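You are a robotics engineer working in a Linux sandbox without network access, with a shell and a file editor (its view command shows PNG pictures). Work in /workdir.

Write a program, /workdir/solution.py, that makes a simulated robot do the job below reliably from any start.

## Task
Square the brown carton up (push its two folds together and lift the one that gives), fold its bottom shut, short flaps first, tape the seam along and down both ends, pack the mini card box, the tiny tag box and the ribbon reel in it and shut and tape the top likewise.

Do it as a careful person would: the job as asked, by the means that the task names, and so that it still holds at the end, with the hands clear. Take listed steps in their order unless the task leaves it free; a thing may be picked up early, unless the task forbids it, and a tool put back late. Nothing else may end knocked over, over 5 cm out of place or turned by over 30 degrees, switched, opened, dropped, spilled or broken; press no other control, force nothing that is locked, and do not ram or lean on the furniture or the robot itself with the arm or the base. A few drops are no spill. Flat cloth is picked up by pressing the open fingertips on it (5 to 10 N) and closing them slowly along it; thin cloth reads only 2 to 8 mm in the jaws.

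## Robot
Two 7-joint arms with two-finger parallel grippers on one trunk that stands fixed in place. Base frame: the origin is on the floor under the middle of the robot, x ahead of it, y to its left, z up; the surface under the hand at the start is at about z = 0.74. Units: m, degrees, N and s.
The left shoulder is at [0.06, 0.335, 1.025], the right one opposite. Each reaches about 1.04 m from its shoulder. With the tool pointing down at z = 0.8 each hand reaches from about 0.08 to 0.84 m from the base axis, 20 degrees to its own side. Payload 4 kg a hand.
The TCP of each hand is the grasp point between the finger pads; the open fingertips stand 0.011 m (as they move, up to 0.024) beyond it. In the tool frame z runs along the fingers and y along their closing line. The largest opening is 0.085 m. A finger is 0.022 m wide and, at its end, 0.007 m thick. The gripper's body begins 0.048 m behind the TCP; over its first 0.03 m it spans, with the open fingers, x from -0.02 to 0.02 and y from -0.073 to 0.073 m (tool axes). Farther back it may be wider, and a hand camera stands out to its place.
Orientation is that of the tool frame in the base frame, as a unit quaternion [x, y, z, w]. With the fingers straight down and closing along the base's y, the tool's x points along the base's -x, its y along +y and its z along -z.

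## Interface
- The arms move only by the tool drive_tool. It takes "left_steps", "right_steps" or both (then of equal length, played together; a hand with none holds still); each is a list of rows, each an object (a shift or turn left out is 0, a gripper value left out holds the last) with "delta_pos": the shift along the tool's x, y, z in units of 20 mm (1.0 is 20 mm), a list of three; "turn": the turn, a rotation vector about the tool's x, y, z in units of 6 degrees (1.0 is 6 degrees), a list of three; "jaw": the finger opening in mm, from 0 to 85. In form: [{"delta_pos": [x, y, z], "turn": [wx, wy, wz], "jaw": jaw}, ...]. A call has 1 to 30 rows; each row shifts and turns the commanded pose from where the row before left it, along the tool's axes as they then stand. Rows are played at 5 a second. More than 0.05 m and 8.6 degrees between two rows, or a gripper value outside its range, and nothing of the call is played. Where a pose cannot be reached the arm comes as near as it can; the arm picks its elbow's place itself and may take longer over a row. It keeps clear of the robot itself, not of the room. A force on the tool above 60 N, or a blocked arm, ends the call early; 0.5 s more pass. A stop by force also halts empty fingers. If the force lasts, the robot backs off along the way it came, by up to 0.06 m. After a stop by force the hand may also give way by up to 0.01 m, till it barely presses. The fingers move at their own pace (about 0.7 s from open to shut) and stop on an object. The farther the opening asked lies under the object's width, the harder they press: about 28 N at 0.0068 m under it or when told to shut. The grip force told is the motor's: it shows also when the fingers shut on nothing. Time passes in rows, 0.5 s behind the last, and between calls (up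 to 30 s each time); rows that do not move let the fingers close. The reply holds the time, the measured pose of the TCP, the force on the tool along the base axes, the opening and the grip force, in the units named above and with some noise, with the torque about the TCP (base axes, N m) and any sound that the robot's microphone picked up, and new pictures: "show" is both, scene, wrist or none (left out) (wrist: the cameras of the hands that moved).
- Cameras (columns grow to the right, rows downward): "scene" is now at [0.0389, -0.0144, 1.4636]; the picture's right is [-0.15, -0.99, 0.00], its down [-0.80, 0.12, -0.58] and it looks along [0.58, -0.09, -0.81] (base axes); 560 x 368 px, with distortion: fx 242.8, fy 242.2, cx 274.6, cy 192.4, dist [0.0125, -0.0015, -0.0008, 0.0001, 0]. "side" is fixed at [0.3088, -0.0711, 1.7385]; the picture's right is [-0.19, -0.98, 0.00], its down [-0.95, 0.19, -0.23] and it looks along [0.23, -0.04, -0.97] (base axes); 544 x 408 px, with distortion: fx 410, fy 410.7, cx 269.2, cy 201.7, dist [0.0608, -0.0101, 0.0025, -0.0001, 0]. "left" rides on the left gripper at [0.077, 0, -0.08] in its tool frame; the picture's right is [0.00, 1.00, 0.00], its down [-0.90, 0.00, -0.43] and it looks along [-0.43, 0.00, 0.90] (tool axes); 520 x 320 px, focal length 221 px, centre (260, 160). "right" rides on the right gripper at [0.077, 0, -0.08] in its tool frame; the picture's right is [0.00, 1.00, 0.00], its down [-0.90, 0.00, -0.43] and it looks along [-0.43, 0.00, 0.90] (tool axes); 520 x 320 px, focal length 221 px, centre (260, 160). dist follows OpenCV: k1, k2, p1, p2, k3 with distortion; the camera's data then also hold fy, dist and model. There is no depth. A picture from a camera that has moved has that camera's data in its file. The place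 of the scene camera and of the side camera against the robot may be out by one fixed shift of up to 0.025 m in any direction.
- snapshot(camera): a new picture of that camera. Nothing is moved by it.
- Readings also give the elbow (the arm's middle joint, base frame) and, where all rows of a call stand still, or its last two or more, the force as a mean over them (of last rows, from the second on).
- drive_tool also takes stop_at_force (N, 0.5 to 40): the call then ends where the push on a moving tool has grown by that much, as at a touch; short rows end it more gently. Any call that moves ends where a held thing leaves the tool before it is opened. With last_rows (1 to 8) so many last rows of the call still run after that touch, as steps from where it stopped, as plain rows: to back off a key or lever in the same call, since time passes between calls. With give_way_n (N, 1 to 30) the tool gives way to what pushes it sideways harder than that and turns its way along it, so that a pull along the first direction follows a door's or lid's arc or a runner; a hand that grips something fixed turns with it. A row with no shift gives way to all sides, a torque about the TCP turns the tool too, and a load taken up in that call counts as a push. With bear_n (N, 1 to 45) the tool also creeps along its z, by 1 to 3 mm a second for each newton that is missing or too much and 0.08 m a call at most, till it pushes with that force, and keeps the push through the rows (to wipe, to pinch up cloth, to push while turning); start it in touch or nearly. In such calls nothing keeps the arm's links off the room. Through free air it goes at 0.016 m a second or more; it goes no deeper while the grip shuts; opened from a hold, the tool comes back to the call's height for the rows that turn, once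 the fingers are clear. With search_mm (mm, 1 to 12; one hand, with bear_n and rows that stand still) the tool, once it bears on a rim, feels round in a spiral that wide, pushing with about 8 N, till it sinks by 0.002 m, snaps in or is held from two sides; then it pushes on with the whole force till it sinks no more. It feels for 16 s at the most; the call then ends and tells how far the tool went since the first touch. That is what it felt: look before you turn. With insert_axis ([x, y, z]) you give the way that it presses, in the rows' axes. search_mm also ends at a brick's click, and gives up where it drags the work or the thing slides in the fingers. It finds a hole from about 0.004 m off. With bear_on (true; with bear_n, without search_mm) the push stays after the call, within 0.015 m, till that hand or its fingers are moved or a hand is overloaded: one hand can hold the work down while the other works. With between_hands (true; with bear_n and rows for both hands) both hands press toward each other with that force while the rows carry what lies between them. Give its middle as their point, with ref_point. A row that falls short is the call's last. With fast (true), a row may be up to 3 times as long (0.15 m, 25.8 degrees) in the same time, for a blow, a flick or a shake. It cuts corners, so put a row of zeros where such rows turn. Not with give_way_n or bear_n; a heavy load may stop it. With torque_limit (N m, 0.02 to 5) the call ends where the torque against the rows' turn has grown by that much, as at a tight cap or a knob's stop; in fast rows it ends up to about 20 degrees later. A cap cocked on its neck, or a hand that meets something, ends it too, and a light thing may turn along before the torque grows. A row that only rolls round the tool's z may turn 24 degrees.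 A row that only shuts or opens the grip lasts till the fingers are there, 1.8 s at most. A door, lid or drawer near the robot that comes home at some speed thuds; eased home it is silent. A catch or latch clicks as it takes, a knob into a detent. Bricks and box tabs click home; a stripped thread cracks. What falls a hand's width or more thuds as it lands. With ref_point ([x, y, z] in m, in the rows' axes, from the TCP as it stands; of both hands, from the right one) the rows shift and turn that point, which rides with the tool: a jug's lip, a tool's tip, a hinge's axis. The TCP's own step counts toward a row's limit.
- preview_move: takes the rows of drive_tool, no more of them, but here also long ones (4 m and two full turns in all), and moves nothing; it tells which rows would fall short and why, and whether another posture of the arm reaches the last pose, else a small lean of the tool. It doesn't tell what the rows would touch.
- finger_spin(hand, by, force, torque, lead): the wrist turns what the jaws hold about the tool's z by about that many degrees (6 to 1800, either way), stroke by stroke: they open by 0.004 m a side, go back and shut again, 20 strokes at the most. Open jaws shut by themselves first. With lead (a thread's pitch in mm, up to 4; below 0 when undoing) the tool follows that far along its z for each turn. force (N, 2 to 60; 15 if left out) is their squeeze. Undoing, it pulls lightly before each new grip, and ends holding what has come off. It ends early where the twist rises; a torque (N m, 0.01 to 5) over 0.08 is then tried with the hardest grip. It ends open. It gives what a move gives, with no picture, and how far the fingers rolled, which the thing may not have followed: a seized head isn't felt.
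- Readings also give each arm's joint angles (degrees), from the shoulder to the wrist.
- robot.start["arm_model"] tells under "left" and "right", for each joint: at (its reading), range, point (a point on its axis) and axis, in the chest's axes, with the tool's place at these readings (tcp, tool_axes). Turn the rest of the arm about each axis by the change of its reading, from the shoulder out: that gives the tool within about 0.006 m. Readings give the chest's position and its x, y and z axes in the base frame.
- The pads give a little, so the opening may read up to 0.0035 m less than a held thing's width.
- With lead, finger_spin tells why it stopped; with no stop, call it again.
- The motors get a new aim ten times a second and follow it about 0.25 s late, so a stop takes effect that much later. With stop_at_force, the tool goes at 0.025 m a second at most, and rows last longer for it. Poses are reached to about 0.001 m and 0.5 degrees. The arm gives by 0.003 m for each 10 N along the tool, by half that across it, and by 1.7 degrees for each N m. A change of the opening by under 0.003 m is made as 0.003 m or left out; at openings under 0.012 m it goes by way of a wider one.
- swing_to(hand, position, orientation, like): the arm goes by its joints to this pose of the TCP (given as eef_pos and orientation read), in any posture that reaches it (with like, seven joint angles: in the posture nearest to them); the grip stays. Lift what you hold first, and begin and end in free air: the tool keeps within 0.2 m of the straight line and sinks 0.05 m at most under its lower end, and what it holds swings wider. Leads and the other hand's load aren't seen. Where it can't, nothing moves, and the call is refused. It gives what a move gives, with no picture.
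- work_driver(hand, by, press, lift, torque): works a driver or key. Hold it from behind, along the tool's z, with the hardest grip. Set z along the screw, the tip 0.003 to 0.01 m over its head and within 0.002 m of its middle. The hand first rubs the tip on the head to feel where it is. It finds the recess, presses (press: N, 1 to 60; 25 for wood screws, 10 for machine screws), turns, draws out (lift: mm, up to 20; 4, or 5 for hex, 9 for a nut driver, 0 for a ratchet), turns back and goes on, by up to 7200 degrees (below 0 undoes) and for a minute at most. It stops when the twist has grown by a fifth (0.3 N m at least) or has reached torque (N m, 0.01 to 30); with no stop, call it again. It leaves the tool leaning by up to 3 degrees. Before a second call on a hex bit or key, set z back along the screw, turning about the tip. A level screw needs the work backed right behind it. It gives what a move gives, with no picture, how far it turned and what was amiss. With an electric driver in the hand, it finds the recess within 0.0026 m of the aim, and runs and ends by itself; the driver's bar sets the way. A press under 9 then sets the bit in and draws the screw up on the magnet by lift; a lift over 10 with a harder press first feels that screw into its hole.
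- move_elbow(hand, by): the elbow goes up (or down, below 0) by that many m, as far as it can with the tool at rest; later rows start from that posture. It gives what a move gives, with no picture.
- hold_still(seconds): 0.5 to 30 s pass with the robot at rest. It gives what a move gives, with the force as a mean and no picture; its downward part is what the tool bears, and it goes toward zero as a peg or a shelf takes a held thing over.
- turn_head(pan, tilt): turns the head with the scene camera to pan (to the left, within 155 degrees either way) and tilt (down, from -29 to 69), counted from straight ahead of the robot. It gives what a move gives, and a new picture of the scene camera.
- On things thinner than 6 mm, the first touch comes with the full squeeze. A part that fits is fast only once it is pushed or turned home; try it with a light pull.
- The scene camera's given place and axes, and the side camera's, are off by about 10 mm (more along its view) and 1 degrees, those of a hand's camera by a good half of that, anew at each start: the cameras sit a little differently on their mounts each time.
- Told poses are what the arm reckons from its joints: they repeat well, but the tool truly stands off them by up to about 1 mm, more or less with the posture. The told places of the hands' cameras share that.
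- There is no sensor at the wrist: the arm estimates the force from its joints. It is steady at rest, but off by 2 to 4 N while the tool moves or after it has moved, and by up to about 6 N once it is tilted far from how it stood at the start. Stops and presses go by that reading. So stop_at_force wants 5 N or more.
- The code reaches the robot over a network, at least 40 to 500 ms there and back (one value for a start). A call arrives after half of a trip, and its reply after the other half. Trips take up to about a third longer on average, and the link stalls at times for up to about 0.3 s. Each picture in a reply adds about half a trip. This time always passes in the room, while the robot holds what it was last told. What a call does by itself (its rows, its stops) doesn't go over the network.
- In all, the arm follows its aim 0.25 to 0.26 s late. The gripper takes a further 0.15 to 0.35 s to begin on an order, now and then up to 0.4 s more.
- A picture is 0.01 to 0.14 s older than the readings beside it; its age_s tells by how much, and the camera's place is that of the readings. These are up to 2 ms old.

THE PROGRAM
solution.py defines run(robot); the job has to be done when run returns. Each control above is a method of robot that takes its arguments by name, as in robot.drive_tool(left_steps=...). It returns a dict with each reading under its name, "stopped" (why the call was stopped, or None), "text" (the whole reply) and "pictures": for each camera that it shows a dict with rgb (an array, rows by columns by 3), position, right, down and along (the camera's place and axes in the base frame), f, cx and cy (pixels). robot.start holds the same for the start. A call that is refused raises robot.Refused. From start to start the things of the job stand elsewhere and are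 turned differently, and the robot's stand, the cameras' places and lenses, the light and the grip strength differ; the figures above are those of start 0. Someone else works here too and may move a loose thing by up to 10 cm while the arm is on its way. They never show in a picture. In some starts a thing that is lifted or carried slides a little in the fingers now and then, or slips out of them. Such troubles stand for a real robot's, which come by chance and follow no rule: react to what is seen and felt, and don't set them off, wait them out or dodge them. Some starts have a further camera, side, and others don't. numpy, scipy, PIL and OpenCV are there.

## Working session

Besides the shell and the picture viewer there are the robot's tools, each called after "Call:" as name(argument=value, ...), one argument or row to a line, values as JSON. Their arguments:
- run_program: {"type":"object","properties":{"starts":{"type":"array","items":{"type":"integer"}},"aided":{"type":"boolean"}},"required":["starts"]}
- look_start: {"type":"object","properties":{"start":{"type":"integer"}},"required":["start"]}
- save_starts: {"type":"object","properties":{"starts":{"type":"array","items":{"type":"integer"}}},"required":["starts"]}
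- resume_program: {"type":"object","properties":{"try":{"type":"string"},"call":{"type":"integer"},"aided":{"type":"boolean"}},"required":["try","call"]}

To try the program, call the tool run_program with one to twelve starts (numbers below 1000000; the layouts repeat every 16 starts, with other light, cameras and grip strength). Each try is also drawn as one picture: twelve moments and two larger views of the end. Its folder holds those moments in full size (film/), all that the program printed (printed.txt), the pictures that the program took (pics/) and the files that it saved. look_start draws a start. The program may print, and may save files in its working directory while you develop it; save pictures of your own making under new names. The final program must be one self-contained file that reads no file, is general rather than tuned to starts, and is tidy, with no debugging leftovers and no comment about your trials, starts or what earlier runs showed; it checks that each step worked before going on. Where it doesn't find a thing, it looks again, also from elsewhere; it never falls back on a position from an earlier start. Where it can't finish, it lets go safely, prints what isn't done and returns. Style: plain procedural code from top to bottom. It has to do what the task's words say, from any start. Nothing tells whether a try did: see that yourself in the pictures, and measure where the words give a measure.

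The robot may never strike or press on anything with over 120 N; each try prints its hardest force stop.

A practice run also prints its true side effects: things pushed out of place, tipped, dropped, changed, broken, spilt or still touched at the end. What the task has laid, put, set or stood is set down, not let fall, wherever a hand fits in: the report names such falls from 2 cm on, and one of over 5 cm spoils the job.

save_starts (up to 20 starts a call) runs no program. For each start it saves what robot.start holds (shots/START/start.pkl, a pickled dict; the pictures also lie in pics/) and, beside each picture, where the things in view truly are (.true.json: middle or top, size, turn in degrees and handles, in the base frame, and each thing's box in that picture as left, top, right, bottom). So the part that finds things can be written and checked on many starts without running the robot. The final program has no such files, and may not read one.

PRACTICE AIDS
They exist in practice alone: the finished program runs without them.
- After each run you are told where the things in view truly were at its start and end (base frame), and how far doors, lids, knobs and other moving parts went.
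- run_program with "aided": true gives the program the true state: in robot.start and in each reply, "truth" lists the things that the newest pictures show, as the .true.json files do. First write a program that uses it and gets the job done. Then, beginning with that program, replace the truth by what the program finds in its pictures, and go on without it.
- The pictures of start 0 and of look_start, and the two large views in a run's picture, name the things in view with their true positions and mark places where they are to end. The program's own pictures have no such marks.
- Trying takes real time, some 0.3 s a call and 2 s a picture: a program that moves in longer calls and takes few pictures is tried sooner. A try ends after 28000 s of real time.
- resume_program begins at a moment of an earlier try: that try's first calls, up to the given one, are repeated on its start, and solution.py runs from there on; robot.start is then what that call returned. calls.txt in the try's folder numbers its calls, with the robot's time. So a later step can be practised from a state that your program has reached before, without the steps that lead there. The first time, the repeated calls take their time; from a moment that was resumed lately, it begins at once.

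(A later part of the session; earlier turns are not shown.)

```bash
cd /workdir; sed -n 1,460p p3_job.py
```

```text
# ---------------------------------------------------------------- choosing room on the table

def clearance(centre, yaw, half_length, half_width, discs):
    """The gap between a rectangle and the nearest of the discs (x, y, radius)."""
    local = np.abs((discs[:, :2] - centre[:2]) @ yawed(yaw)[:2, :2]) - (half_length, half_width)
    return (np.linalg.norm(np.maximum(local, 0), axis=1) + np.minimum(local.max(axis=1), 0) - discs[:, 2]).min()


def lack(room, wanted):
    return max(0.0, wanted - room)


def discs_on(thing, spots):
    return [(*(thing["centre"] + yawed(thing["yaw"]) @ vec(x, y, 0))[:2], radius) for x, y, radius in spots]


def footprint(thing):
    if thing["name"] == GUN:
        position, axes = thing_pose(thing)
        return [(*(position + axes @ (x, y, 0))[:2], radius) for x, y, radius in GUN_DISCS]
    length, width, _ = ITEMS[thing["name"]]
    return discs_on(thing, [(side * (length - width) / 2, 0, width * (0.6 if length > width else 0.5)) for side in (-1, 1)])


def off_carton(box, discs):
    return clearance(box["centre"], box["yaw"], LENGTH / 2 + CARD, WIDTH / 2 + CARD, np.array(discs))


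def loose_things(but=None):
    return np.array([disc for name, thing in state["things"].items() if name != but for disc in footprint(thing)])


def cramping(way, box):
    """How deep the hand would at most reach into the carton's card, or into the leaflet that stands behind the work."""
    balls = np.vstack([hand_balls(*pose) for pose in way[:1] + in_steps(way, 0.04, 30)])
    centres, radii = balls[:, :3], balls[:, 3]
    gaps = [table_room(ball[:3]) - ball[3] for ball in balls if ball[0] > 0.72 and ball[1] > -0.5 and ball[2] < TABLE + 0.2]
    for (corner, ahead, _, aside), _ in carton_shape(box):
        sides = np.array([ahead - corner, aside - corner])
        nearest = corner + ((centres - corner) @ np.linalg.pinv(sides)).clip(0, 1) @ sides
        gaps.append((np.linalg.norm(centres - nearest, axis=1) - radii).min() - CARD)
    return lack(min(gaps), 0)


def squaring_place(flat):
    """The middle and yaw at which the flat carton is best squared: where it lies, if there is room."""
    discs, middle, yaw = loose_things(), flat["centre"], wrapped(flat["yaw"] + 90) - 90

    def cost(shift, new_yaw):
        centre, along, across = middle + shift, heading(new_yaw), heading(new_yaw + 90)
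        crowding = sum(lack(clearance(middle + shift * share, yaw + (new_yaw - yaw) * share ** 2,
                                      0.165, 0.114, discs), 0.002) for share in np.linspace(0.125, 1, 8)) / 4
        crowding += lack(clearance(centre - 0.182 * along, new_yaw, 0.018, 0.033, discs), 0.003)
        crowding += lack(clearance(centre + 0.19 * along, new_yaw, 0.025, 0.07, discs), 0.005)
        crowding += sum(lack(table_room(centre + x * along + y * across), room)
                        for x, y, room in ((-0.17, 0, 0.02), (0, -0.08, 0), (-0.16, 0.114, 0), (0.16, 0.114, 0.01)))
        for hand, x in (("left", -0.17), ("right", 0.16)):
            span = np.linalg.norm((centre + x * along - shoulder(hand))[:2])
            crowding += lack(span, 0.30) + lack(0.60, span)
        effort = np.linalg.norm(shift) + 0.001 * abs(new_yaw - yaw)
        best_yaw = -93 + 70 * ((centre + WIDTH / 2 * along)[1] + 0.22)
        return crowding + 0.002 * lack(13, abs(new_yaw - best_yaw)) + 0.03 * effort + 0.002 * (effort > 0)

    options = itertools.product([vec(x, y, 0) for x in np.arange(-5, 6) * 0.02 for y in np.arange(-8, 6) * 0.015],
                                (yaw, -82, -92, -102))
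    shift, new_yaw = min(options, key=lambda option: cost(*option))
    return middle + shift, new_yaw


def working_place():
    """Where the carton stands for the rest of the job, and the yaw of its seam.

    The right arm can draw the gun over it only along a line that passes just outside its shoulder.
    """
    discs, places = loose_things(), []
    for span, bearing, skew in itertools.product(np.arange(0.42, 0.485, 0.01), range(8, 34, 2), (4, 6, 8, 10, 12)):
        centre, yaw = at_height(shoulder("right"), 0) + span * heading(bearing), 180 + bearing + skew
        roll, wrist = centre - 0.18 * heading(yaw), centre - 0.15 * heading(yaw) + 0.26 * heading(yaw + 90)
        cost = lack(clearance(centre, 0, 0, 0, discs), 0.125) + lack(table_room(centre), 0.13)
        cost += lack(table_room(roll), -0.005) + lack(table_room(wrist), -0.08)
        cost += 0.1 * abs(span - 0.45) + 0.0001 * abs(bearing - 16) + 0.001 * abs(skew - 8 + 150 * (span - 0.45))
        places.append((cost, centre, yaw))
    return min(places, key=lambda place: place[0])[1:]


# ---------------------------------------------------------------- squaring the carton

def approach(box, ways):
    """Brings the hands over their work, and makes sure that the carton still stands as it did."""
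    for hand, way in ways.items():
        reach(hand, way)
    glance(box, *ways)


def slide_flat(flat, middle, yaw):
    """Slides the flat carton over the table under the fingertips of both hands."""
    start, start_yaw = flat["centre"], wrapped(flat["yaw"] + 90) - 90

    def pose(hand, share, lift):
        along = heading(start_yaw + (yaw - start_yaw) * share ** 2)
        outward, top = (along, 0.0117) if hand == "right" else (-along, 0.0085)
        point = at_height(start + (middle - start) * share + 0.115 * outward, TABLE + top + lift)
        ahead = at_height(point - shoulder(hand), 0)
        return touching(point, UP, hand_axes(-along, unit(ahead), np.clip(130 * (0.40 - np.linalg.norm(ahead)), 0, 18)))

    approach(flat, {hand: [pose(hand, 0, 0.06), pose(hand, 0, 0), pose(hand, 1, 0)] for hand in HANDS})
    move_both(pose, [(0, 0.01)], step=0.02)
    move_both(pose, [(0, -0.005)], step=0.004)
    move_both(pose, [(share, -0.005) for share in np.linspace(0.1, 1, 10)], step=0.008, turn=4)
    move_both(pose, [(1, 0.05)], step=0.02)
    return {**flat, "centre": middle, "yaw": yaw}


def square_up(flat):
    """Pushes the two folds together, lifts the right one and bends the walls past square, so that they stay."""
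    along, across, opened = heading(flat["yaw"]), heading(flat["yaw"] + 90), flat["angle"]
    left_fold = at_height(flat["centre"], TABLE) - along * (LENGTH + WIDTH * cos(opened)) / 2

    def fingers(hand, x, z, lean):
        outward = 1 if hand == "right" else -1
        axes = about(across, outward * lean) @ yawed(flat["yaw"]) @ DOWN
        edge = left_fold + x * along + z * UP
        return edge - axes[:, 2] * tip_length(50) - outward * 0.011 * axes[:, 0], axes, 50

    def slide(angle):
        return WIDTH * max(0, cos(opened) - cos(min(angle, 90))) if angle > 16 else 0

    def stop(angle, lean, back=0.0, lift=0.0):
        x = 0.0015 + slide(angle) - 0.003 * sin(angle) * (angle > 16) * (1 if angle < 60 else 0.7)
        return fingers("left", x - back, 0.0012 + 0.022 * sin(lean) + lift, lean)

    def arc(angle, press, lift=0.0):
        radius = WIDTH - press
        return fingers("right", slide(angle) + LENGTH + radius * cos(angle), CARD + radius * sin(angle) + lift, 8)

    first = max(opened, 2)
    approach(flat, {"left": [stop(0, 6, 0.011, 0.06), stop(0, 6), stop(90, 22)],
                    "right": [arc(first, -0.015, 0.06), arc(first, 0), arc(90, 0), arc(137, 0)]})
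    if go({"left": [stop(0, 6, 0.011, 0.01)], "right": [arc(first, -0.015, 0.01)]}, step=0.008, feel=10):
        raise Trouble("something lies beside a fold")
    go({"left": [stop(0, 6, 0.007), stop(0, 6)], "right": [arc(first, -0.010), arc(first, 0.004)]}, step=0.004)
    for angle, press in ((4, 0.008), (8, 0.012), (12, 0.015), (16, 0.015)):
        if angle > opened:
            move("right", arc(angle, press), step=0.005)
    for angle, lean, press in ((22, 6, 0.011), (30, 6, 0.010), (45, 6, 0.008), (60, 10, 0.007), (70, 16, 0.006),
                               (80, 20, 0.006), (90, 22, 0.006)):
        if angle > opened:
            go({"left": [stop(angle, lean)], "right": [arc(angle, press)]}, step=0.008, turn=5)
    move("left", stop(90, 22, 0.03), stop(90, 20, 0.06, 0.1), stop(90, 20, 0.18, 0.22))
    for angle, press in ((100, 0.004), (110, 0.002), (120, -0.001), (130, -0.002), (137, -0.002)):
        move("right", arc(angle, press), step=0.008)
    wait(100)
    move("right", arc(120, -0.001), arc(110, 0.002), arc(100, 0.003), arc(88, 0.002), step=0.008)
    move("right", arc(88, -0.02), step=0.004)
    move("right", arc(88, -0.02, 0.08))
    return {"stand": "lying", "centre": at_height(left_fold + along * (slide(90) + LENGTH / 2), 0),
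            "yaw": flat["yaw"], "angle": 87}


def square(flat):
    """Squares the flat carton up, where there is room for that."""
    middle, yaw = squaring_place(flat)
    goal = {"centre": middle, "yaw": yaw}
    if flat["angle"] < 10 and not same_place(flat, goal, 0.005, 3):
        flat = find_box(slide_flat(flat, middle, yaw))
        if not same_place(flat, goal, 0.025, 8):
            raise Trouble("the flat carton didn't slide along")
    return square_up(flat)


# ---------------------------------------------------------------- moving the squared carton

def carry(box, start, end, half, rolls, tilts):
    """Squeezes the carton between the shut fingertips of both hands, rolls it about that line and sets it down.

    start and end are the point midway between the fingertips and the yaw of the line from left to right.
    Of the rolls, and of the tilts by which the fingers point down, those that suit the arms are taken.
    """
    def tip(hand, first, tilt, roll, point, yaw, rolled, tilted, out):
        inward, angle = heading(yaw) * (1 if hand == "left" else -1), first + rolled * roll
        level = about(heading(yaw), angle) @ np.column_stack([UP, np.cross(inward, UP), inward])
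        edge = (0.011 * abs(cos(angle)) + 0.007 * abs(sin(angle))) * UP
        tilting = about(np.cross(UP, inward), tilted * tilt)
        return point - inward * (half + out) + edge - tilting @ (edge + 0.024 * inward), tilting @ level, 0

    def aloft(free, free_yaw):
        stations = [(source + 0.02 * UP, yaw, 0, 1), (target + 0.02 * UP, new_yaw, 1, 1)] if rolls == (0,) else [
            (at_height(source, free[2]), yaw, 0, 1),
            *[(free, free_yaw, rolled, tilted) for rolled, tilted in ((0, 1), (0, 0), (0.5, 0), (1, 0), (1, 1))],
            (at_height(target, free[2]), new_yaw, 1, 1)]
        return [(*station, squeeze) for station in stations]

    def plan(hand, roll):
        return max((best_posture(hand, [tip(hand, *hold, roll, *station) for station in whole])[0], hold)
                   for hold in itertools.product((90, -90), tilts))

    def pose(hand, *station):
        return tip(hand, *plans[roll][hand][1], roll, *station)

    (source, yaw), (target, new_yaw), squeeze = start, end, -0.005
    down, away = (target - 0.002 * UP, new_yaw, 1, 1), (target + 0.15 * UP, new_yaw, 1, 1, 0.04)
    for x, y, z, share in ((0.47, -0.16, 0.19, 0.5), (0.47, -0.16, 0.26, 0.5), (0.47, -0.2, 0.26, 0.8), (0.52, -0.16, 0.26, 0.4)):
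        carried = aloft(vec(x, y, TABLE + z), new_yaw + wrapped(-88 - new_yaw) * share)
        whole = [(source + 0.13 * UP, yaw, 0, 1, 0.04), (source, yaw, 0, 1, 0.025), (source, yaw, 0, 1, squeeze), *carried,
                 (*down, squeeze), (*down, 0.03), away]
        plans = {roll: {hand: plan(hand, roll) for hand in HANDS} for roll in rolls}
        roll = max(rolls, key=lambda roll: min(plans[roll].values()))
        if min(plans[roll].values())[0] >= 0:
            break
    approach(box, {hand: [pose(hand, *station) for station in whole] for hand in HANDS})
    move_both(pose, whole[1:2], step=0.025)
    move_both(pose, whole[2:3], step=0.004)
    try:
        move_both(pose, carried + [(target + 0.008 * UP, new_yaw, 1, 1, squeeze)], step=0.012, turn=5.5)
    except Trouble:
        go({hand: [(at_height(aimed(hand)[0], TABLE + 0.08), aimed(hand)[1])] for hand in HANDS}, step=0.008, feel=8, loosely=True)
        raise
    move_both(pose, [(*down, squeeze), (*down, 0.012)], step=0.003)
    move_both(pose, whole[-2:])


def stand_up(box):
    """Stands the lying tube on its top flaps, where it has room to be turned."""
    place, _ = state["place"] = working_place()
    carry(box, (at_height(box["centre"], TABLE + 0.071), box["yaw"]), (at_height(place, TABLE + FLAP + HEIGHT / 2), -85),
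          LENGTH / 2 + CARD, (-90,), (40,))
    return {"stand": "inverted", "centre": place, "yaw": 275, "angle": box["angle"], "flaps": (0, 0, 0, 0)}


def turn_lengthwise(box):
    """Turns the standing tube by a long flap till its seam runs toward the robot."""
    place, travel = state["place"]
    centre, yaw = box["centre"], travel + wrapped(box["yaw"] - travel - 30, 180) + 30

    def pose(middle, now, z, opening):
        flap = middle + (WIDTH + CARD) / 2 * heading(now + 90)
        return at_height(flap, rim_height(box) + FLAP + z), yawed(now) @ DOWN, opening

    way = [pose(centre, now, -0.004, 0) for now in np.linspace(yaw, travel, 6)] + [pose(place, travel, -0.004, 0)]
    approach(box, {"right": [pose(centre, yaw, 0.05, 44), *way]})
    move("right", pose(centre, yaw, -0.005, 44), step=0.015)
    try:
        set_jaws("right", 0)
        move("right", *way[1:], step=0.01, turn=5)
    finally:
        set_jaws("right", 44)
    move("right", pose(place, travel, 0.06, 44))
    return {**box, "centre": place, "yaw": travel}


def turn_over(box):
    """Turns the carton onto its taped bottom."""
    box, (place, travel) = kept_in_place(box, 2), state["place"]
    carry(box, (at_height(box["centre"], TABLE + 0.084), box["yaw"] + 90), (at_height(place, TABLE + 0.079), travel + 90),
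          WIDTH / 2 + CARD, (180, -180), (40, 52))
    return {"stand": "upright", "centre": place, "yaw": travel, "angle": 180 - box["angle"], "flaps": (0, 0, 0, 0)}


def in_place(box, slack=1):
    """Whether the carton stands near enough to its working place; to the left of it the arms have more leeway."""
    place, travel = state["place"]
    return same_place(box, {"centre": place + (0, 0.005, 0), "yaw": travel - 1}, 0.018 * slack, 5 * slack)


def put_in_place(box):
    place, travel = state["place"]
    if abs(wrapped(box["yaw"] - travel)) > 25 and max(np.abs(box["flaps"])) < 12:
        return turn_lengthwise(box)
    grip = rim_height(box) - 0.025
    carry(box, (at_height(box["centre"], grip), box["yaw"] + 90), (at_height(place, grip), travel + 90),
          WIDTH / 2 + CARD, (0,), (40, 52))
    return {**box, "centre": place, "yaw": travel}


def kept_in_place(box, slack=1):
    """The carton, put back first if it has strayed."""
    return box if in_place(box, slack) else find_box(put_in_place(box))


# ---------------------------------------------------------------- folding the flaps

def on_flap(hinge, outward, angle, distance, axes, off=0.0):
    """The shut fingertips on the outer face of a flap that is folded in by an angle."""
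    normal = outward * cos(angle) + UP * sin(angle)
    point = hinge + distance * (UP * cos(angle) - outward * sin(angle))
    return touching(point + normal * (CARD + off), normal, axes)


def fold_short_flaps(box):
    """Bends both short flaps past flat and holds them there till they keep the fold.

    Over the packed things they go down till they touch them.
    """
    rim, along, _ = box_frame(box)

    def pose(hand, angle, off=0.0, lift=0.0):
        outward, axes = -along, hand_axes(-along, -along, np.interp(angle, (35, 80), (0, 14)))
        if hand == "left":
            outward, axes = along, about(along, np.interp(angle, (50, 130, 150), (28, 9, 4))) @ hand_axes(along, along, 12)
        return on_flap(rim + outward * LENGTH / 2 + (lift - 0.0045) * UP, outward, angle, 0.05, axes, off)

    first = min(box["flaps"][:2])
    deepest = 152 if box["stand"] == "inverted" else 146
    approach(box, {hand: [pose(hand, first, 0.02, 0.06), pose(hand, first), pose(hand, deepest)] for hand in HANDS[::-1]})
    move_both(pose, [(first, 0.02)], step=0.02)
    move_both(pose, [(angle,) for angle in np.linspace(first, deepest, 11)], step=0.008)
    wait(20)
    move_both(pose, [(angle,) for angle in np.linspace(deepest, 80, 5)] + [(60, 0, 0.07)], step=0.012)
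    return {**box, "flaps": (88, 88, *box["flaps"][2:])}


def fold_long_flap(box, hand):
    """Folds the long flap on a hand's side flat and holds it, so that it springs back only part of the way.

    The other hand backs the carton meanwhile: two flaps folded at once would wedge the short ones between them.
    """
    rim, along, across = box_frame(box)
    axes = {"left": hand_axes(-along, -across, 40), "right": hand_axes(across, across, 30)}
    side = HANDS.index(hand)
    other, first, outward = HANDS[1 - side], box["flaps"][2 + side], across * (2 * side - 1)

    def pose(angle, off=0.0, lift=0.0):
        return on_flap(rim + outward * WIDTH / 2 + lift * UP, outward, angle, 0.045, axes[hand], off)

    def backing(off, lift=0.0):
        return touching(rim - (WIDTH / 2 + CARD + off) * outward + (lift - 0.008) * UP, -outward, axes[other])

    arc, outside = [pose(angle) for angle in np.linspace(first, 88, 8)], pose(min(first, 0), 0.025, 0.06)
    ways = {hand: [outside, *arc], other: [backing(0.04, 0.1), backing(0.04), backing(0)]}
    approach(box, {either: ways[either] for either in HANDS})
    go({hand: [pose(first, 0.02)], other: [backing(0.04)]}, step=0.02)
    move(other, backing(0), step=0.008)
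    jammed = move(hand, *arc, step=0.007, feel=30)
    if not jammed:
        move(hand, pose(90, -0.005), step=0.004)
        wait(20)
        move(hand, pose(75), pose(60), pose(45), step=0.015)
    go({hand: [pose(min(first, 30), 0.02, 0.02), outside], other: [backing(0.04), backing(0.04, 0.1)]}, step=0.02)
    if jammed:
        raise Trouble("a long flap jams on the short ones")
    return {**box, "flaps": np.where(np.arange(4) == 2 + side, 52, box["flaps"])}


def fold_flaps(box):
    """Folds the short flaps till they lie flat enough, then the long ones over them."""
    box = kept_in_place(box)
    for attempt in range(3):
        if max(box["flaps"][2:]) < 25 and (attempt == 0 or min(box["flaps"][:2]) < 80):
            box = find_box(fold_short_flaps(box))
    if max(box["flaps"][2:]) < 25 and min(box["flaps"][:2]) < 70:
        raise Trouble("a short flap doesn't stay folded")
    if box["flaps"][2] < 45:
        box = find_box(fold_long_flap(box, "left"))
    return fold_long_flap(box, "right") if box["flaps"][3] < 45 else box


def spread_long_flaps(box):
    """Bends both long flaps outward, to make room for the hand."""
    box = kept_in_place(box, 2)
    rim, along, across = box_frame(box)

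    def pose(hand, angle, inside=0.0, lift=0.0):
        outward = across if hand == "right" else -across
        normal = outward * cos(angle) + UP * sin(angle)
        point = rim + outward * WIDTH / 2 + 0.05 * (UP * cos(angle) - outward * sin(angle)) + lift * UP
        return touching(point - normal * inside, -normal, hand_axes(across if hand == "right" else -along, outward, 15))

    approach(box, {hand: [pose(hand, 0, -0.02, 0.08), pose(hand, 0, 0.02), pose(hand, -50)] for hand in HANDS})
    move_both(pose, [(0, 0.022, 0.04), (0, 0.022)], step=0.02)
    move_both(pose, [(0,), (-17,), (-34,), (-50,)], step=0.008)
    wait(2)
    move_both(pose, [(-20,), (0, 0.005, 0.01), (0, 0, 0.07), (0, -0.10, 0.12)], step=0.015)
    return {**box, "flaps": (0, 0, -25, -25)}


# ---------------------------------------------------------------- holding things

def grip(hand, name, grasp, width, squeeze, leeway=2.2):
    """Lowers the open fingers round a thing and closes them to so much under its width (all in mm)."""
    if move(hand, grasp, step=0.008, feel=10) and aimed(hand)[0][2] > grasp[0][2] + 0.003:
        raise Trouble(f"the fingers met something over the {name}")
    set_jaws(hand, width - squeeze)
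    wait(0.5)
    if abs(gap(hand) - width + 0.5) > leeway:
        set_jaws(hand, grasp[2])
        raise Trouble(f"the fingers didn't close on the {name}")
    state["loads"][hand] = name, min(gap(hand), width)
    state["handled"].add(name)


def let_go(hand, opening):
    state["loads"].pop(hand, None)
    set_jaws(hand, opening)
    wait(0.5)


def drag(hand, thing, place, box):
    """Draws a thing over the table to a place, under the fingertips pressed on top of it (of the gun, on its roll)."""
    corners = corners_of(thing_shape(thing)[:2])
    top = at_height(corners.mean(axis=0), corners[:, 2].max())

    def way(azimuth, lean):
        start = touching(top, UP, hand_axes(heading(azimuth), heading(azimuth), lean), 20)
        end = shifted(start, place - thing["centre"])
        return [shifted(start, -0.07 * start[1][:, 2]), start, end, shifted(end, 0.07 * UP)]

    ways = [(lean, way(azimuth, lean)) for azimuth in range(0, 360, 30) for lean in (-40, -22, 0, 22)]
    best = first_in_reach(hand, [(cramping(way, box) + 0.0001 * abs(lean), way) for lean, way in ways])
    if not best:
        raise Trouble(f"the {thing['name']} lies out of reach")
    _, start, end, away = best[1]
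    reach(hand, best[1])
    move(hand, start, shifted(start, -0.015 * UP), step=0.006, feel=7)
    pressed = (aimed(hand)[0][2] - start[0][2] - 0.003) * UP
    move(hand, shifted(start, pressed), shifted(end, pressed), step=0.008)
    move(hand, away, step=0.015)
    thing["centre"] = place


# ---------------------------------------------------------------- taping

def gun_axes(travel, tilt):
    """The gun upright on the line of travel: nose down at tilt 0, and ahead of the handle above 0."""
    along = heading(travel)
    nose, roll_side = along * sin(tilt) - UP * cos(tilt), -along * cos(tilt) - UP * sin(tilt)
    return np.column_stack([nose, roll_side, np.cross(nose, roll_side)])


def gun_grasp(gun):
    position, axes = thing_pose(gun)
    return position + axes @ GUN_GRIP, axes @ yawed(180) @ DOWN


def gun_rest(gun, slant=33):
    """Where the gun hangs between table and carton, low over its own place, with the fingers slanting down to it."""
    place = np.clip(gun["centre"][:2], (0.42, -0.48), (0.51, -0.44))
    return at_height(place, TABLE + 0.32 - 0.0009 * slant), gun_axes(185, 0) @ pitched(-slant) @ yawed(180) @ DOWN


def gun_passage(box):
    """Where the gun passes between its rest and the carton's top."""
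    return vec(0.43, -0.44, rim_height(box) + 0.225), gun_rest(state["gun home"])[1]


def gun_rising(gun):
    """The way along which the gun turns in the fingers, by its weight, while its nose stays on the table."""
    grasp = gun_grasp(gun)
    return [shifted(grasp, 0.203 * (sin(slant) * UP + (1 - cos(slant)) * grasp[1][:, 0])) for slant in (11, 22, GUN_SLANT)]


def gun_leaving(gun):
    """The way on from there to the rest."""
    return [shifted(gun_rising(gun)[-1], 0.085 * UP), gun_rest(gun, 80), gun_rest(gun)]


def gun_way(gun):
    grasp = (*gun_grasp(gun), 50)
    return [shifted(grasp, 0.07 * UP), grasp, *gun_rising(gun), *gun_leaving(gun)]
```

```bash
cd /workdir; sed -n 460,908p p3_job.py
```

```text
    return [shifted(grasp, 0.07 * UP), grasp, *gun_rising(gun), *gun_leaving(gun)]


def handy(gun, box):
    """Whether the gun lies so that it can be taken for taping."""
    way = gun_way(gun)
    return (lies_flat(gun) and abs(wrapped(gun["yaw"])) < 50 and cramping(way[:5], box) == 0
            and off_carton(box, footprint(gun)) > 0.01 and best_posture("right", way)[0] > 2)


def slid(gun, goal, share):
    """The gun on its way over the table to a goal; at first it hardly turns."""
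    return {**gun, "centre": goal["centre"] + (gun["centre"] - goal["centre"]) * (1 - share) ** 2,
            "yaw": gun["yaw"] + (goal["yaw"] - gun["yaw"]) * share ** 2}


def sliding_goal(gun, box, turn):
    """The best place near its own to which the gun can be slid while it turns by an angle: its cost, and the gun there."""
    home = state.get("gun home", gun)

    def cost(goal):
        total = 0.15 * np.linalg.norm(goal["centre"] - home["centre"]) + lack(goal["centre"][0], 0.48) / 3
        for share in np.linspace(0.125, 1, 8):
            discs = footprint(slid(gun, goal, share))
            total += lack(off_carton(box, discs), 0.08 if share == 1 else 0.015)
            total += sum(lack(table_room(vec(x, y, 0)), radius - 0.03) for x, y, radius in discs) / 3
        return total + 0.0006 * lack(0, abs(wrapped(goal["yaw"] - np.clip(wrapped(home["yaw"]), -25, 25)))) + 0.0001 * abs(turn)

    places = [home["centre"]] + [vec(x, y, 0) for x in np.arange(0.44, 0.65, 0.05) for y in np.arange(-0.56, -0.35, 0.05)]
    return min(((cost(goal), goal) for goal in ({**gun, "centre": place, "yaw": gun["yaw"] + turn} for place in places)),
               key=lambda option: option[0])


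def turn_gun(gun, box):
    """Slides a fallen gun by its handle to a roomy place; tells whether there was room and reach for that.

    If it is on edge, it is then tipped so that it comes to lie hub up; if it lies hub down, it is stood on edge.
    """
    (position, axes), roll = thing_pose(gun), gun["rest"][0]
    on_edge = abs(sin(roll)) > 0.7
    last_rest = vec(45 * np.sign(sin(roll)), gun["rest"][1] / 2) if on_edge else vec(0, 0) if cos(roll) > 0 else vec(-90, 48.5)
    tipping, width = wrapped(last_rest - gun["rest"]), 1000 * (HANDLE_THICKNESS if on_edge else HANDLE_WIDTH)

    def off_table(point, tool, *opening):
        return at_height(point, max(point[2], TABLE + 0.031 + 0.03 * abs(tool[2, 1]))), tool, *opening

    def grasp(x, sign, lean):
        line = sign * axes[:, 2 if on_edge else 1]
        side = unit(np.cross(UP, line))
        fingers = np.cross(side, line) * cos(lean) + side * np.sign(side @ axes[:, 0]) * sin(lean)
        return off_table(position + axes @ (x, GUN_GRIP[1], 0), np.column_stack([np.cross(line, fingers), line, fingers]), width + 20)

    def way(goal, start):
        stations = [thing_pose(slid(gun, goal, share)) for share in np.linspace(0, 1, 13)]
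        stations += [thing_pose({**goal, "rest": gun["rest"] + tipping * share}) for share in np.linspace(0.2, 1, 5)]
        carried = [off_table(there + turned @ axes.T @ (start[0] - position) + 0.003 * UP, turned @ axes.T @ start[1])
                   for there, turned in stations]
        return [shifted(start, -0.07 * start[1][:, 2]), start, *carried, shifted(carried[-1], -0.08 * carried[-1][1][:, 2])]

    places = (-0.11,) if on_edge and gun["rest"][1] > 35 else (-0.075, -0.11, -0.13)
    grasps = [grasp(*hold) for hold in itertools.product(places, (1, -1), (5, 28))]
    grasps = [start for start in grasps if cramping([start, shifted(start, -0.07 * start[1][:, 2])], box) < 0.003]
    straight = wrapped(np.clip(wrapped(state.get("gun home", gun)["yaw"]), -25, 25) - gun["yaw"])
    goals = [sliding_goal(gun, box, turn) for turn in straight + np.arange(-360, 361, 30) if abs(turn) < 230 and grasps]
    ways = [(cost, way(goal, start), goal) for cost, goal in goals for start in grasps]
    best = first_in_reach("right", [(cost + 3 * cramping(way, box), way, goal) for cost, way, goal in ways])
    if best:
        _, (above, start, *carried, away), state["things"][GUN] = best
        reach("right", best[1])
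        grip("right", GUN, start, width, width, leeway=12)
        try:
            move("right", *carried, step=0.012, turn=5)
        finally:
            let_go("right", start[2])
        move("right", away, step=0.01)
    return bool(best)


def handy_gun(box):
    """Finds the gun, and sets it right where it can't be taken as it lies."""
    for _ in range(6):
        gun = find_thing(GUN)
        if handy(gun, box):
            return gun
        if not turn_gun(gun, box):
            drag("right", gun, sliding_goal(gun, box, 0)[1]["centre"], box)
    raise Trouble("the tape gun doesn't come to lie as it should")


def take_gun(gun):
    """Takes the gun by its handle and lets it sink to a slant in the fingers, where they hold it best against twist."""
    way = gun_way(gun)
    reach("right", way)
    look_again(gun, "right")
    grip("right", GUN, way[1], 1000 * HANDLE_WIDTH, 3)
    state.setdefault("gun home", gun)
    move("right", *gun_rising(gun), step=0.008)
    set_jaws("right", 0)
    wait(0.5)
    move("right", *gun_leaving(gun), step=0.03, turn=6)


def put_gun_back():
    """Lays the gun down where it was taken from; the place is kept in mind till the gun is seen to lie there."""
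    home = state["gun home"]
    rising, grasp = gun_rising(home), gun_grasp(home)
    move("right", *gun_leaving(home)[::-1], shifted(rising[-1], 0.04 * UP), step=0.03, turn=6)
    move("right", *rising[::-1], shifted(grasp, 0.002 * UP), step=0.008)
    let_go("right", 50)
    move("right", shifted(grasp, 0.12 * UP))
    state["things"][GUN] = home
    check_home(find_thing(GUN))


def lift_gun_off(box):
    """Where the gun is at work on the carton: takes it straight up and over to its own side, which tears the tape off."""
    position, axes = aimed("right")
    roller = axes @ DOWN @ yawed(180) @ pitched(GUN_SLANT) @ (GUN_ROLLER - GUN_GRIP)
    if position[1] > -0.38:
        move("right", (at_height(position, rim_height(box) + 0.055 - roller[2]), axes), step=0.01, loosely=True)
        move("right", gun_passage(box), step=0.025, turn=6, loosely=True)


def check_home(gun):
    if lies_flat(gun) and same_place(gun, state["gun home"], 0.03, 15):
        del state["gun home"]


def return_gun(box):
    gun = handy_gun(box)
    check_home(gun)
    if "gun home" in state:
        take_gun(gun)
        put_gun_back()
    return box


def lay_tape(box, held):
    """Rolls the tape up the far end, along the seam and down the near end, and cuts it there.

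    x runs along the seam from its middle toward the robot, z up from the rim; both tell the roller's axle.
    """
    def gun_pose(x, z, tilt):
        rim, along, _ = box_frame(box)
        axes = gun_axes(box["yaw"], tilt)
        return rim + x * along + (z + 0.0025) * UP + axes @ (held["grip"] - GUN_ROLLER), axes @ held["tool"]

    def press(end, z, tilt, depth, force, stiffness):
        """Presses the roller from free air on the near (1) or far (-1) end, and returns the x that gives the force."""
        rim, along, _ = box_frame(box)
        settle("right")
        unloaded = wrench("right")
        for attempt in range(3):
            move("right", gun_pose(end * (off_wall - depth), z, tilt), step=0.004)
            felt = push_at("right", rim + end * off_wall * along + z * UP, end * along, unloaded)
            if abs(felt - force) < 0.15 * force or attempt == 2:
                return end * (off_wall - depth)
            depth += np.clip(0.7 * (force - felt) / stiffness, -0.003, 0.004)

    def hold(z):
        rim, along, _ = box_frame(box)
        back = heading(box["yaw"] - 35)
        return touching(rim + 0.07 * along + (CARD + z) * UP, UP, hand_axes(-back, back, 24), 56)

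    def pin(z, aside):
        rim, along, across = box_frame(box)
        return touching(rim - 0.062 * along - aside * across + (CARD + z) * UP, UP, hand_axes(-along, -across, 45))

    def check_held():
        if measured("left")[0][2] < aimed("left")[0][2] + 0.004:
            raise Trouble("the left hand doesn't hold the carton down")

    wall = LENGTH / 2 + CARD
    off_wall, top = wall + ROLLER_RADIUS, ROLLER_RADIUS - 0.005
    across, rest = box_frame(box)[2], gun_rest(state["gun home"])
    beside = shifted(hold(0.06), -0.15 * across)
    approach(box, {"left": [hold(0.09), hold(0), beside, pin(0.05, 0.1), pin(0, 0)]})
    move("left", hold(0.05), hold(-0.011), step=0.008)
    box = glance({**box, "flaps": (90, 90, 90, 90)}, "left")

    move("right", gun_passage(box), gun_pose(-0.11, 0.06, -18), gun_pose(-0.124, 0.03, -12), step=0.025)
    for force in (5.8, 6.8, 7.8):
        held = gun_in_hand() or held
        move("right", gun_pose(-0.122, -FAR_TAB, 2), step=0.025)
        check_held()
        far = press(-1, -FAR_TAB, 2, 0.003 * force + 0.0006, force, 300)
        move("right", gun_pose(far, -0.012, -5), step=0.004, turn=3)
        if heard("rip"):
            break
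        move("right", gun_pose(-0.124, -0.012, -5), gun_pose(-0.124, 0.03, -12), step=0.012)
    else:
        raise Trouble("the tape doesn't stick on the far end")
    move("right", gun_pose(far, -0.005, -6), gun_pose(far, 0.015, -9), gun_pose(0.008 - wall, top, -10), step=0.004, turn=3)
    move("right", gun_pose(0, top, 0), step=0.008)

    move("left", hold(0.03), beside, pin(0.05, 0.1), pin(0.015, 0.053), step=0.03, turn=6)
    move("left", pin(-0.012, 0.053), step=0.006)
    check_held()
    move("right", gun_pose(0, top, 0), gun_pose(wall - 0.002, top, 0), step=0.008)
    move("left", pin(0.01, 0.053), pin(0.01, 0), pin(-0.014, 0), step=0.008)
    check_held()

    move("right", gun_pose(wall + 0.004, 0.012, 0), gun_pose(wall + 0.012, 0.014, -20), gun_pose(wall + 0.016, 0.012, -57),
         step=0.008, turn=5)
    held = gun_in_hand() or held
    move("right", gun_pose(off_wall + 0.007, -0.004, -57), step=0.006)
    near = press(1, -0.004, -57, 0.011, 6.5, 580)
    move("right", gun_pose(near, -NEAR_TAB, -57), step=0.004)
    for z, tilt in itertools.product((-NEAR_TAB, 0.012 - NEAR_TAB), (-48, -40, -33)):
        blade = gun_axes(box["yaw"], tilt) @ (GUN_ROLLER - GUN_BLADE) @ heading(box["yaw"])
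        move("right", gun_pose(near + 0.002 + max(0, blade - ROLLER_RADIUS), z, tilt), step=0.006, turn=3)
        if heard("snap"):
            break
    else:
        print("The blade wasn't heard to cut the tape.")
    move("right", gun_pose(0.145, z, max(tilt, -40)), step=0.006)
    move("right", shifted(gun_pose(0.145, -0.04, -33), 0.12 * across), rest, step=0.025, turn=6)
    move("left", pin(0.03, 0), pin(0.10, 0.10))
    return box


def tape_seam(box):
    gun = handy_gun(box)
    box = kept_in_place(box)
    take_gun(gun)
    held = gun_in_hand()
    if not held or abs(held["slant"] - GUN_SLANT) > 14 or abs(held["grip"][0] - GUN_GRIP[0] + 0.007) > 0.018:
        raise Trouble("the gun has shifted in the fingers")
    box = state["box"] = lay_tape(box, held)
    put_gun_back()
    return box


# ---------------------------------------------------------------- packing

def grasp_height(name):
    return max(ITEMS[name][2] - 0.002, 0.027)


def grasp_for(item, box):
    """The best grasp of a thing across its width, or None where the arm can't take it as it lies."""
    name = item["name"]

    def grasp(azimuth):
        axes = hand_axes(heading(azimuth), -heading(azimuth), GRASP_LEAN)
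        return at_height(item["centre"], TABLE + grasp_height(name)) - 0.004 * heading(azimuth), axes, 1000 * ITEMS[name][1] + 24

    def worth(azimuth):
        pose = grasp(azimuth)
        for_fingers = clearance(pose[0], azimuth, 0.012, pose[2] / 2000 + 0.008, loose_things(but=name))
        comfort = best_posture("left", [shifted(pose, 0.06 * UP), pose])[0]
        cramped = cramping([shifted(pose, 0.2 * UP), pose], box)
        return min(comfort, 24) - 100 * (comfort < 2 or cramped > 0.004) - 2000 * (lack(for_fingers, 0.005) + cramped)

    turns = range(0, 360, 45) if name == REEL else (0, 180)
    best, azimuth = max((worth(item["yaw"] + turn), item["yaw"] + turn) for turn in turns)
    return grasp(azimuth) if best > -50 else None


def awkwardness(item, place, box):
    """How badly a place near its own suits a thing: for the way there, and for the left hand to get at it."""
    span = np.linalg.norm((place - shoulder("left"))[:2])
    crowding = [lack(off_carton(box, [(*spot[:2], 0)]), 0.12) + lack(clearance(spot, 0, 0, 0, loose_things(item["name"])), 0.06)
                for spot in np.linspace(place, item["centre"], 3, endpoint=False)]
    return np.mean(crowding) + 3 * lack(table_room(place), 0.06) + lack(span, 0.42) + lack(0.6, span)


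def nudge(item, box):
    """Pushes a thing with the sides of the fingertips: off its edge, or the reel along; tells whether there was room."""
    size, axes = vec(*ITEMS[item["name"]]), thing_pose(item)[1]
    top, outward = at_height(item["centre"], TABLE + abs(axes[2]) @ size - 0.014), at_height(item["centre"] - shoulder("left"), 0)
    if lies_flat(item):
        directions, depth, stroke, travel = [heading(angle) for angle in range(0, 360, 30)], size[1], 0.08, 0.08
    else:
        directions, depth, stroke, travel = np.outer((1, -1), unit(at_height(axes[:, 2], 0))), size[2], 0.035, 0.06

    def way(direction):
        fingers = hand_axes(direction * np.sign(direction @ outward), -unit(outward), 28)
        return [touching(top + (moved - depth / 2 - 0.011) * direction + lift * UP, UP, fingers, 22)
                for moved, lift in ((-0.012, 0.06), (-0.012, 0), (stroke, 0), (stroke - 0.01, 0.01), (stroke - 0.02, 0.07))]

    pushes = [(item["centre"] + travel * direction, way(direction)) for direction in directions]
    best = first_in_reach("left", [(awkwardness(item, place, box), way, place) for place, way in pushes
                                   if cramping(way, box) == 0 and off_carton(box, [(*place[:2], 0.04)]) > 0])
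    if best:
        _, way, item["centre"] = best
        reach("left", way)
        move("left", way[1], step=0.008, feel=10)
        move("left", *way[2:], step=0.008)
    return bool(best)


def pick_up(name, box):
    for _ in range(5):
        item = find_thing(name)
        grasp = state["taken"] = lies_flat(item) and grasp_for(item, box)
        if grasp:
            break
        state["handled"].add(name)
        if (lies_flat(item) and name != REEL) or not nudge(item, box):
            places = [item["centre"] + 0.09 * heading(angle) for angle in range(0, 360, 20)]
            drag("left", item, min(places, key=lambda place: awkwardness(item, place, box)), box)
    else:
        raise Trouble(f"the {name} can't be taken where it lies")
    reach("left", [shifted(grasp, 0.05 * UP), grasp])
    look_again(item, "left")
    grip("left", name, grasp, 1000 * ITEMS[name][1], 5)
    move("left", shifted(grasp[:2], 0.05 * UP), step=0.015)


def set_back():
    """Sets the thing in the left hand down where it was taken from."""
    grasp = state["taken"]
    reach("left", [shifted(grasp[:2], 0.06 * UP), grasp[:2]])
    move("left", grasp[:2], step=0.008, feel=8)
    let_go("left", grasp[2])
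    move("left", shifted(grasp, 0.06 * UP))


def make_room(box):
    """Opens the fingers between the two boxes, which slides them to the ends of the carton."""
    rim, _, across = box_frame(box)

    def pose(z, opening):
        return at_height(rim + 0.005 * across, TABLE + 0.046 + z), hand_axes(across, -across, GRASP_LEAN), opening

    approach(box, {"left": [pose(0.19, 15), pose(0, 15)]})
    move("left", pose(0.05, 15), step=0.02)
    if not move("left", pose(0, 15), step=0.008, feel=8):
        move("left", *[pose(0, opening) for opening in (30, 45, 55, 63)])
        set_jaws("left", 40)
    move("left", pose(0.19, 40), step=0.025)


def pack(box, name, end):
    """Picks a thing up and sets it down in the carton: at its near end (1), its far end (-1) or the middle (0)."""
    box, width = kept_in_place(box, 2), ITEMS[name][1]

    def inside(z, x=1.0):
        rim, along, across = box_frame(box)
        tilt = 25 * abs(end)
        axes = about(across, -end * 25) @ hand_axes(across, -across, GRASP_LEAN)
        floor = TABLE + 2 * CARD + grasp_height(name) * cos(tilt) + width / 2 * sin(tilt)
        return at_height(rim + end * x * (0.0705 - width / 2) * along + 0.005 * across, floor + z), axes

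    if end == 0:
        make_room(box)
    pick_up(name, box)
    beside = shifted(inside(0.185, 0), -0.15 * box_frame(box)[2])
    reach("left", [beside, inside(0.185, 0), inside(0.185, 0.7), inside(0)], height=beside[0][2])
    move("left", inside(0.185, 0), inside(0.185, 0.7), step=0.03)
    box = glance(box, "left")
    move("left", inside(0.14, 0.7))
    move("left", inside(0.06, 0.7), inside(0.03), inside(0.002), step=0.008, feel=8)
    low = aimed("left")
    if low[0][2] > inside(0.036)[0][2]:
        move("left", inside(0.2, 0.7), step=0.02)
        raise Trouble(f"the {name} met something on its way into the carton")
    let_go("left", 1000 * width + (14 if end else 8))
    move("left", shifted(low, -0.035 * low[1][:, 2]), step=0.008)
    move("left", inside(0.08, 0.6), inside(0.2, 0.6), step=0.02)
    return box


# ---------------------------------------------------------------- the job

def withdraw():
    """Takes both hands up and off the work, and puts back what they hold."""
    if "right" in state["loads"]:
        lift_gun_off(state["box"])
    for hand in ("right", "left"):
        position, axes = state["aim"][hand] = measured(hand)
        back = position - 0.03 * axes[:, 2] * (hand not in state["loads"])
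        if position[2] < SWING_HEIGHT - 0.05:
            move(hand, (back, axes), (at_height(back, min(back[2] + 0.2, SWING_HEIGHT)), axes), step=0.015, loosely=True)
    if "right" in state["loads"]:
        put_gun_back()
    if "left" in state["loads"]:
        set_back()


def persist(step, done, *details):
    """Does a step till a look at the carton shows that it is done; after any trouble the hands first withdraw."""
    troubled = False
    for _ in range(ATTEMPTS):
        try:
            if troubled:
                withdraw()
                find_box(state["box"])
                troubled = False
            if done(state["box"]) or done(find_box(step(state["box"], *details))):
                return
            raise Trouble("the look after it shows it undone")
        except (Trouble, state["robot"].Refused) as trouble:
            print(f"{step.__name__}: {trouble}")
            troubled = True
    raise Trouble(f"{step.__name__} failed {ATTEMPTS} times")


def square_carton():
    for pan, tilt in ((-12, 54), (-12, 54), (-22, 58), (-4, 50)):
        try:
            survey(pan, tilt)
            break
        except (Trouble, state["robot"].Refused) as trouble:
            print(f"survey: {trouble}")
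            withdraw()
    else:
        raise Trouble("the things on the table can't be made out")
    persist(square, lambda box: box["angle"] > 80)
    persist(stand_up, lambda box: box["stand"] == "inverted")


def shut_and_tape():
    persist(put_in_place, in_place)
    persist(fold_flaps, lambda box: min(box["flaps"][2:]) >= 45)
    persist(tape_seam, lambda box: box["taped"])
    persist(return_gun, lambda box: "gun home" not in state)


def pack_things():
    persist(turn_over, lambda box: box["stand"] == "upright")
    persist(spread_long_flaps, lambda box: max(box["flaps"][2:]) < -12)
    for name, end in zip(ITEMS, (-1, 1, 0)):
        persist(pack, lambda box: name in state["handled"] and name in box["contents"], name, end)
        del state["things"][name]


def run(robot):
    state.clear()
    state.update(robot=robot, readings=dict(robot.start), sounds="", loads={}, things={}, handled=set())
    load_arms(robot.start)
    state["aim"] = {hand: measured(hand) for hand in HANDS}
    to_do = {"square the carton up": square_carton, "shut and tape its bottom": shut_and_tape,
             "pack the three things": pack_things, "shut and tape its top": shut_and_tape}
    try:
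        for name, job in list(to_do.items()):
            job()
            del to_do[name]
    except Exception as trouble:
        print(f"Given up: {trouble}. Not done: {', '.join(to_do)}.")
    for _ in range(ATTEMPTS):
        try:
            withdraw()
            for hand in HANDS:
                park(hand)
            return
        except (Trouble, robot.Refused) as trouble:
            print(f"Clearing the hands: {trouble}")
```

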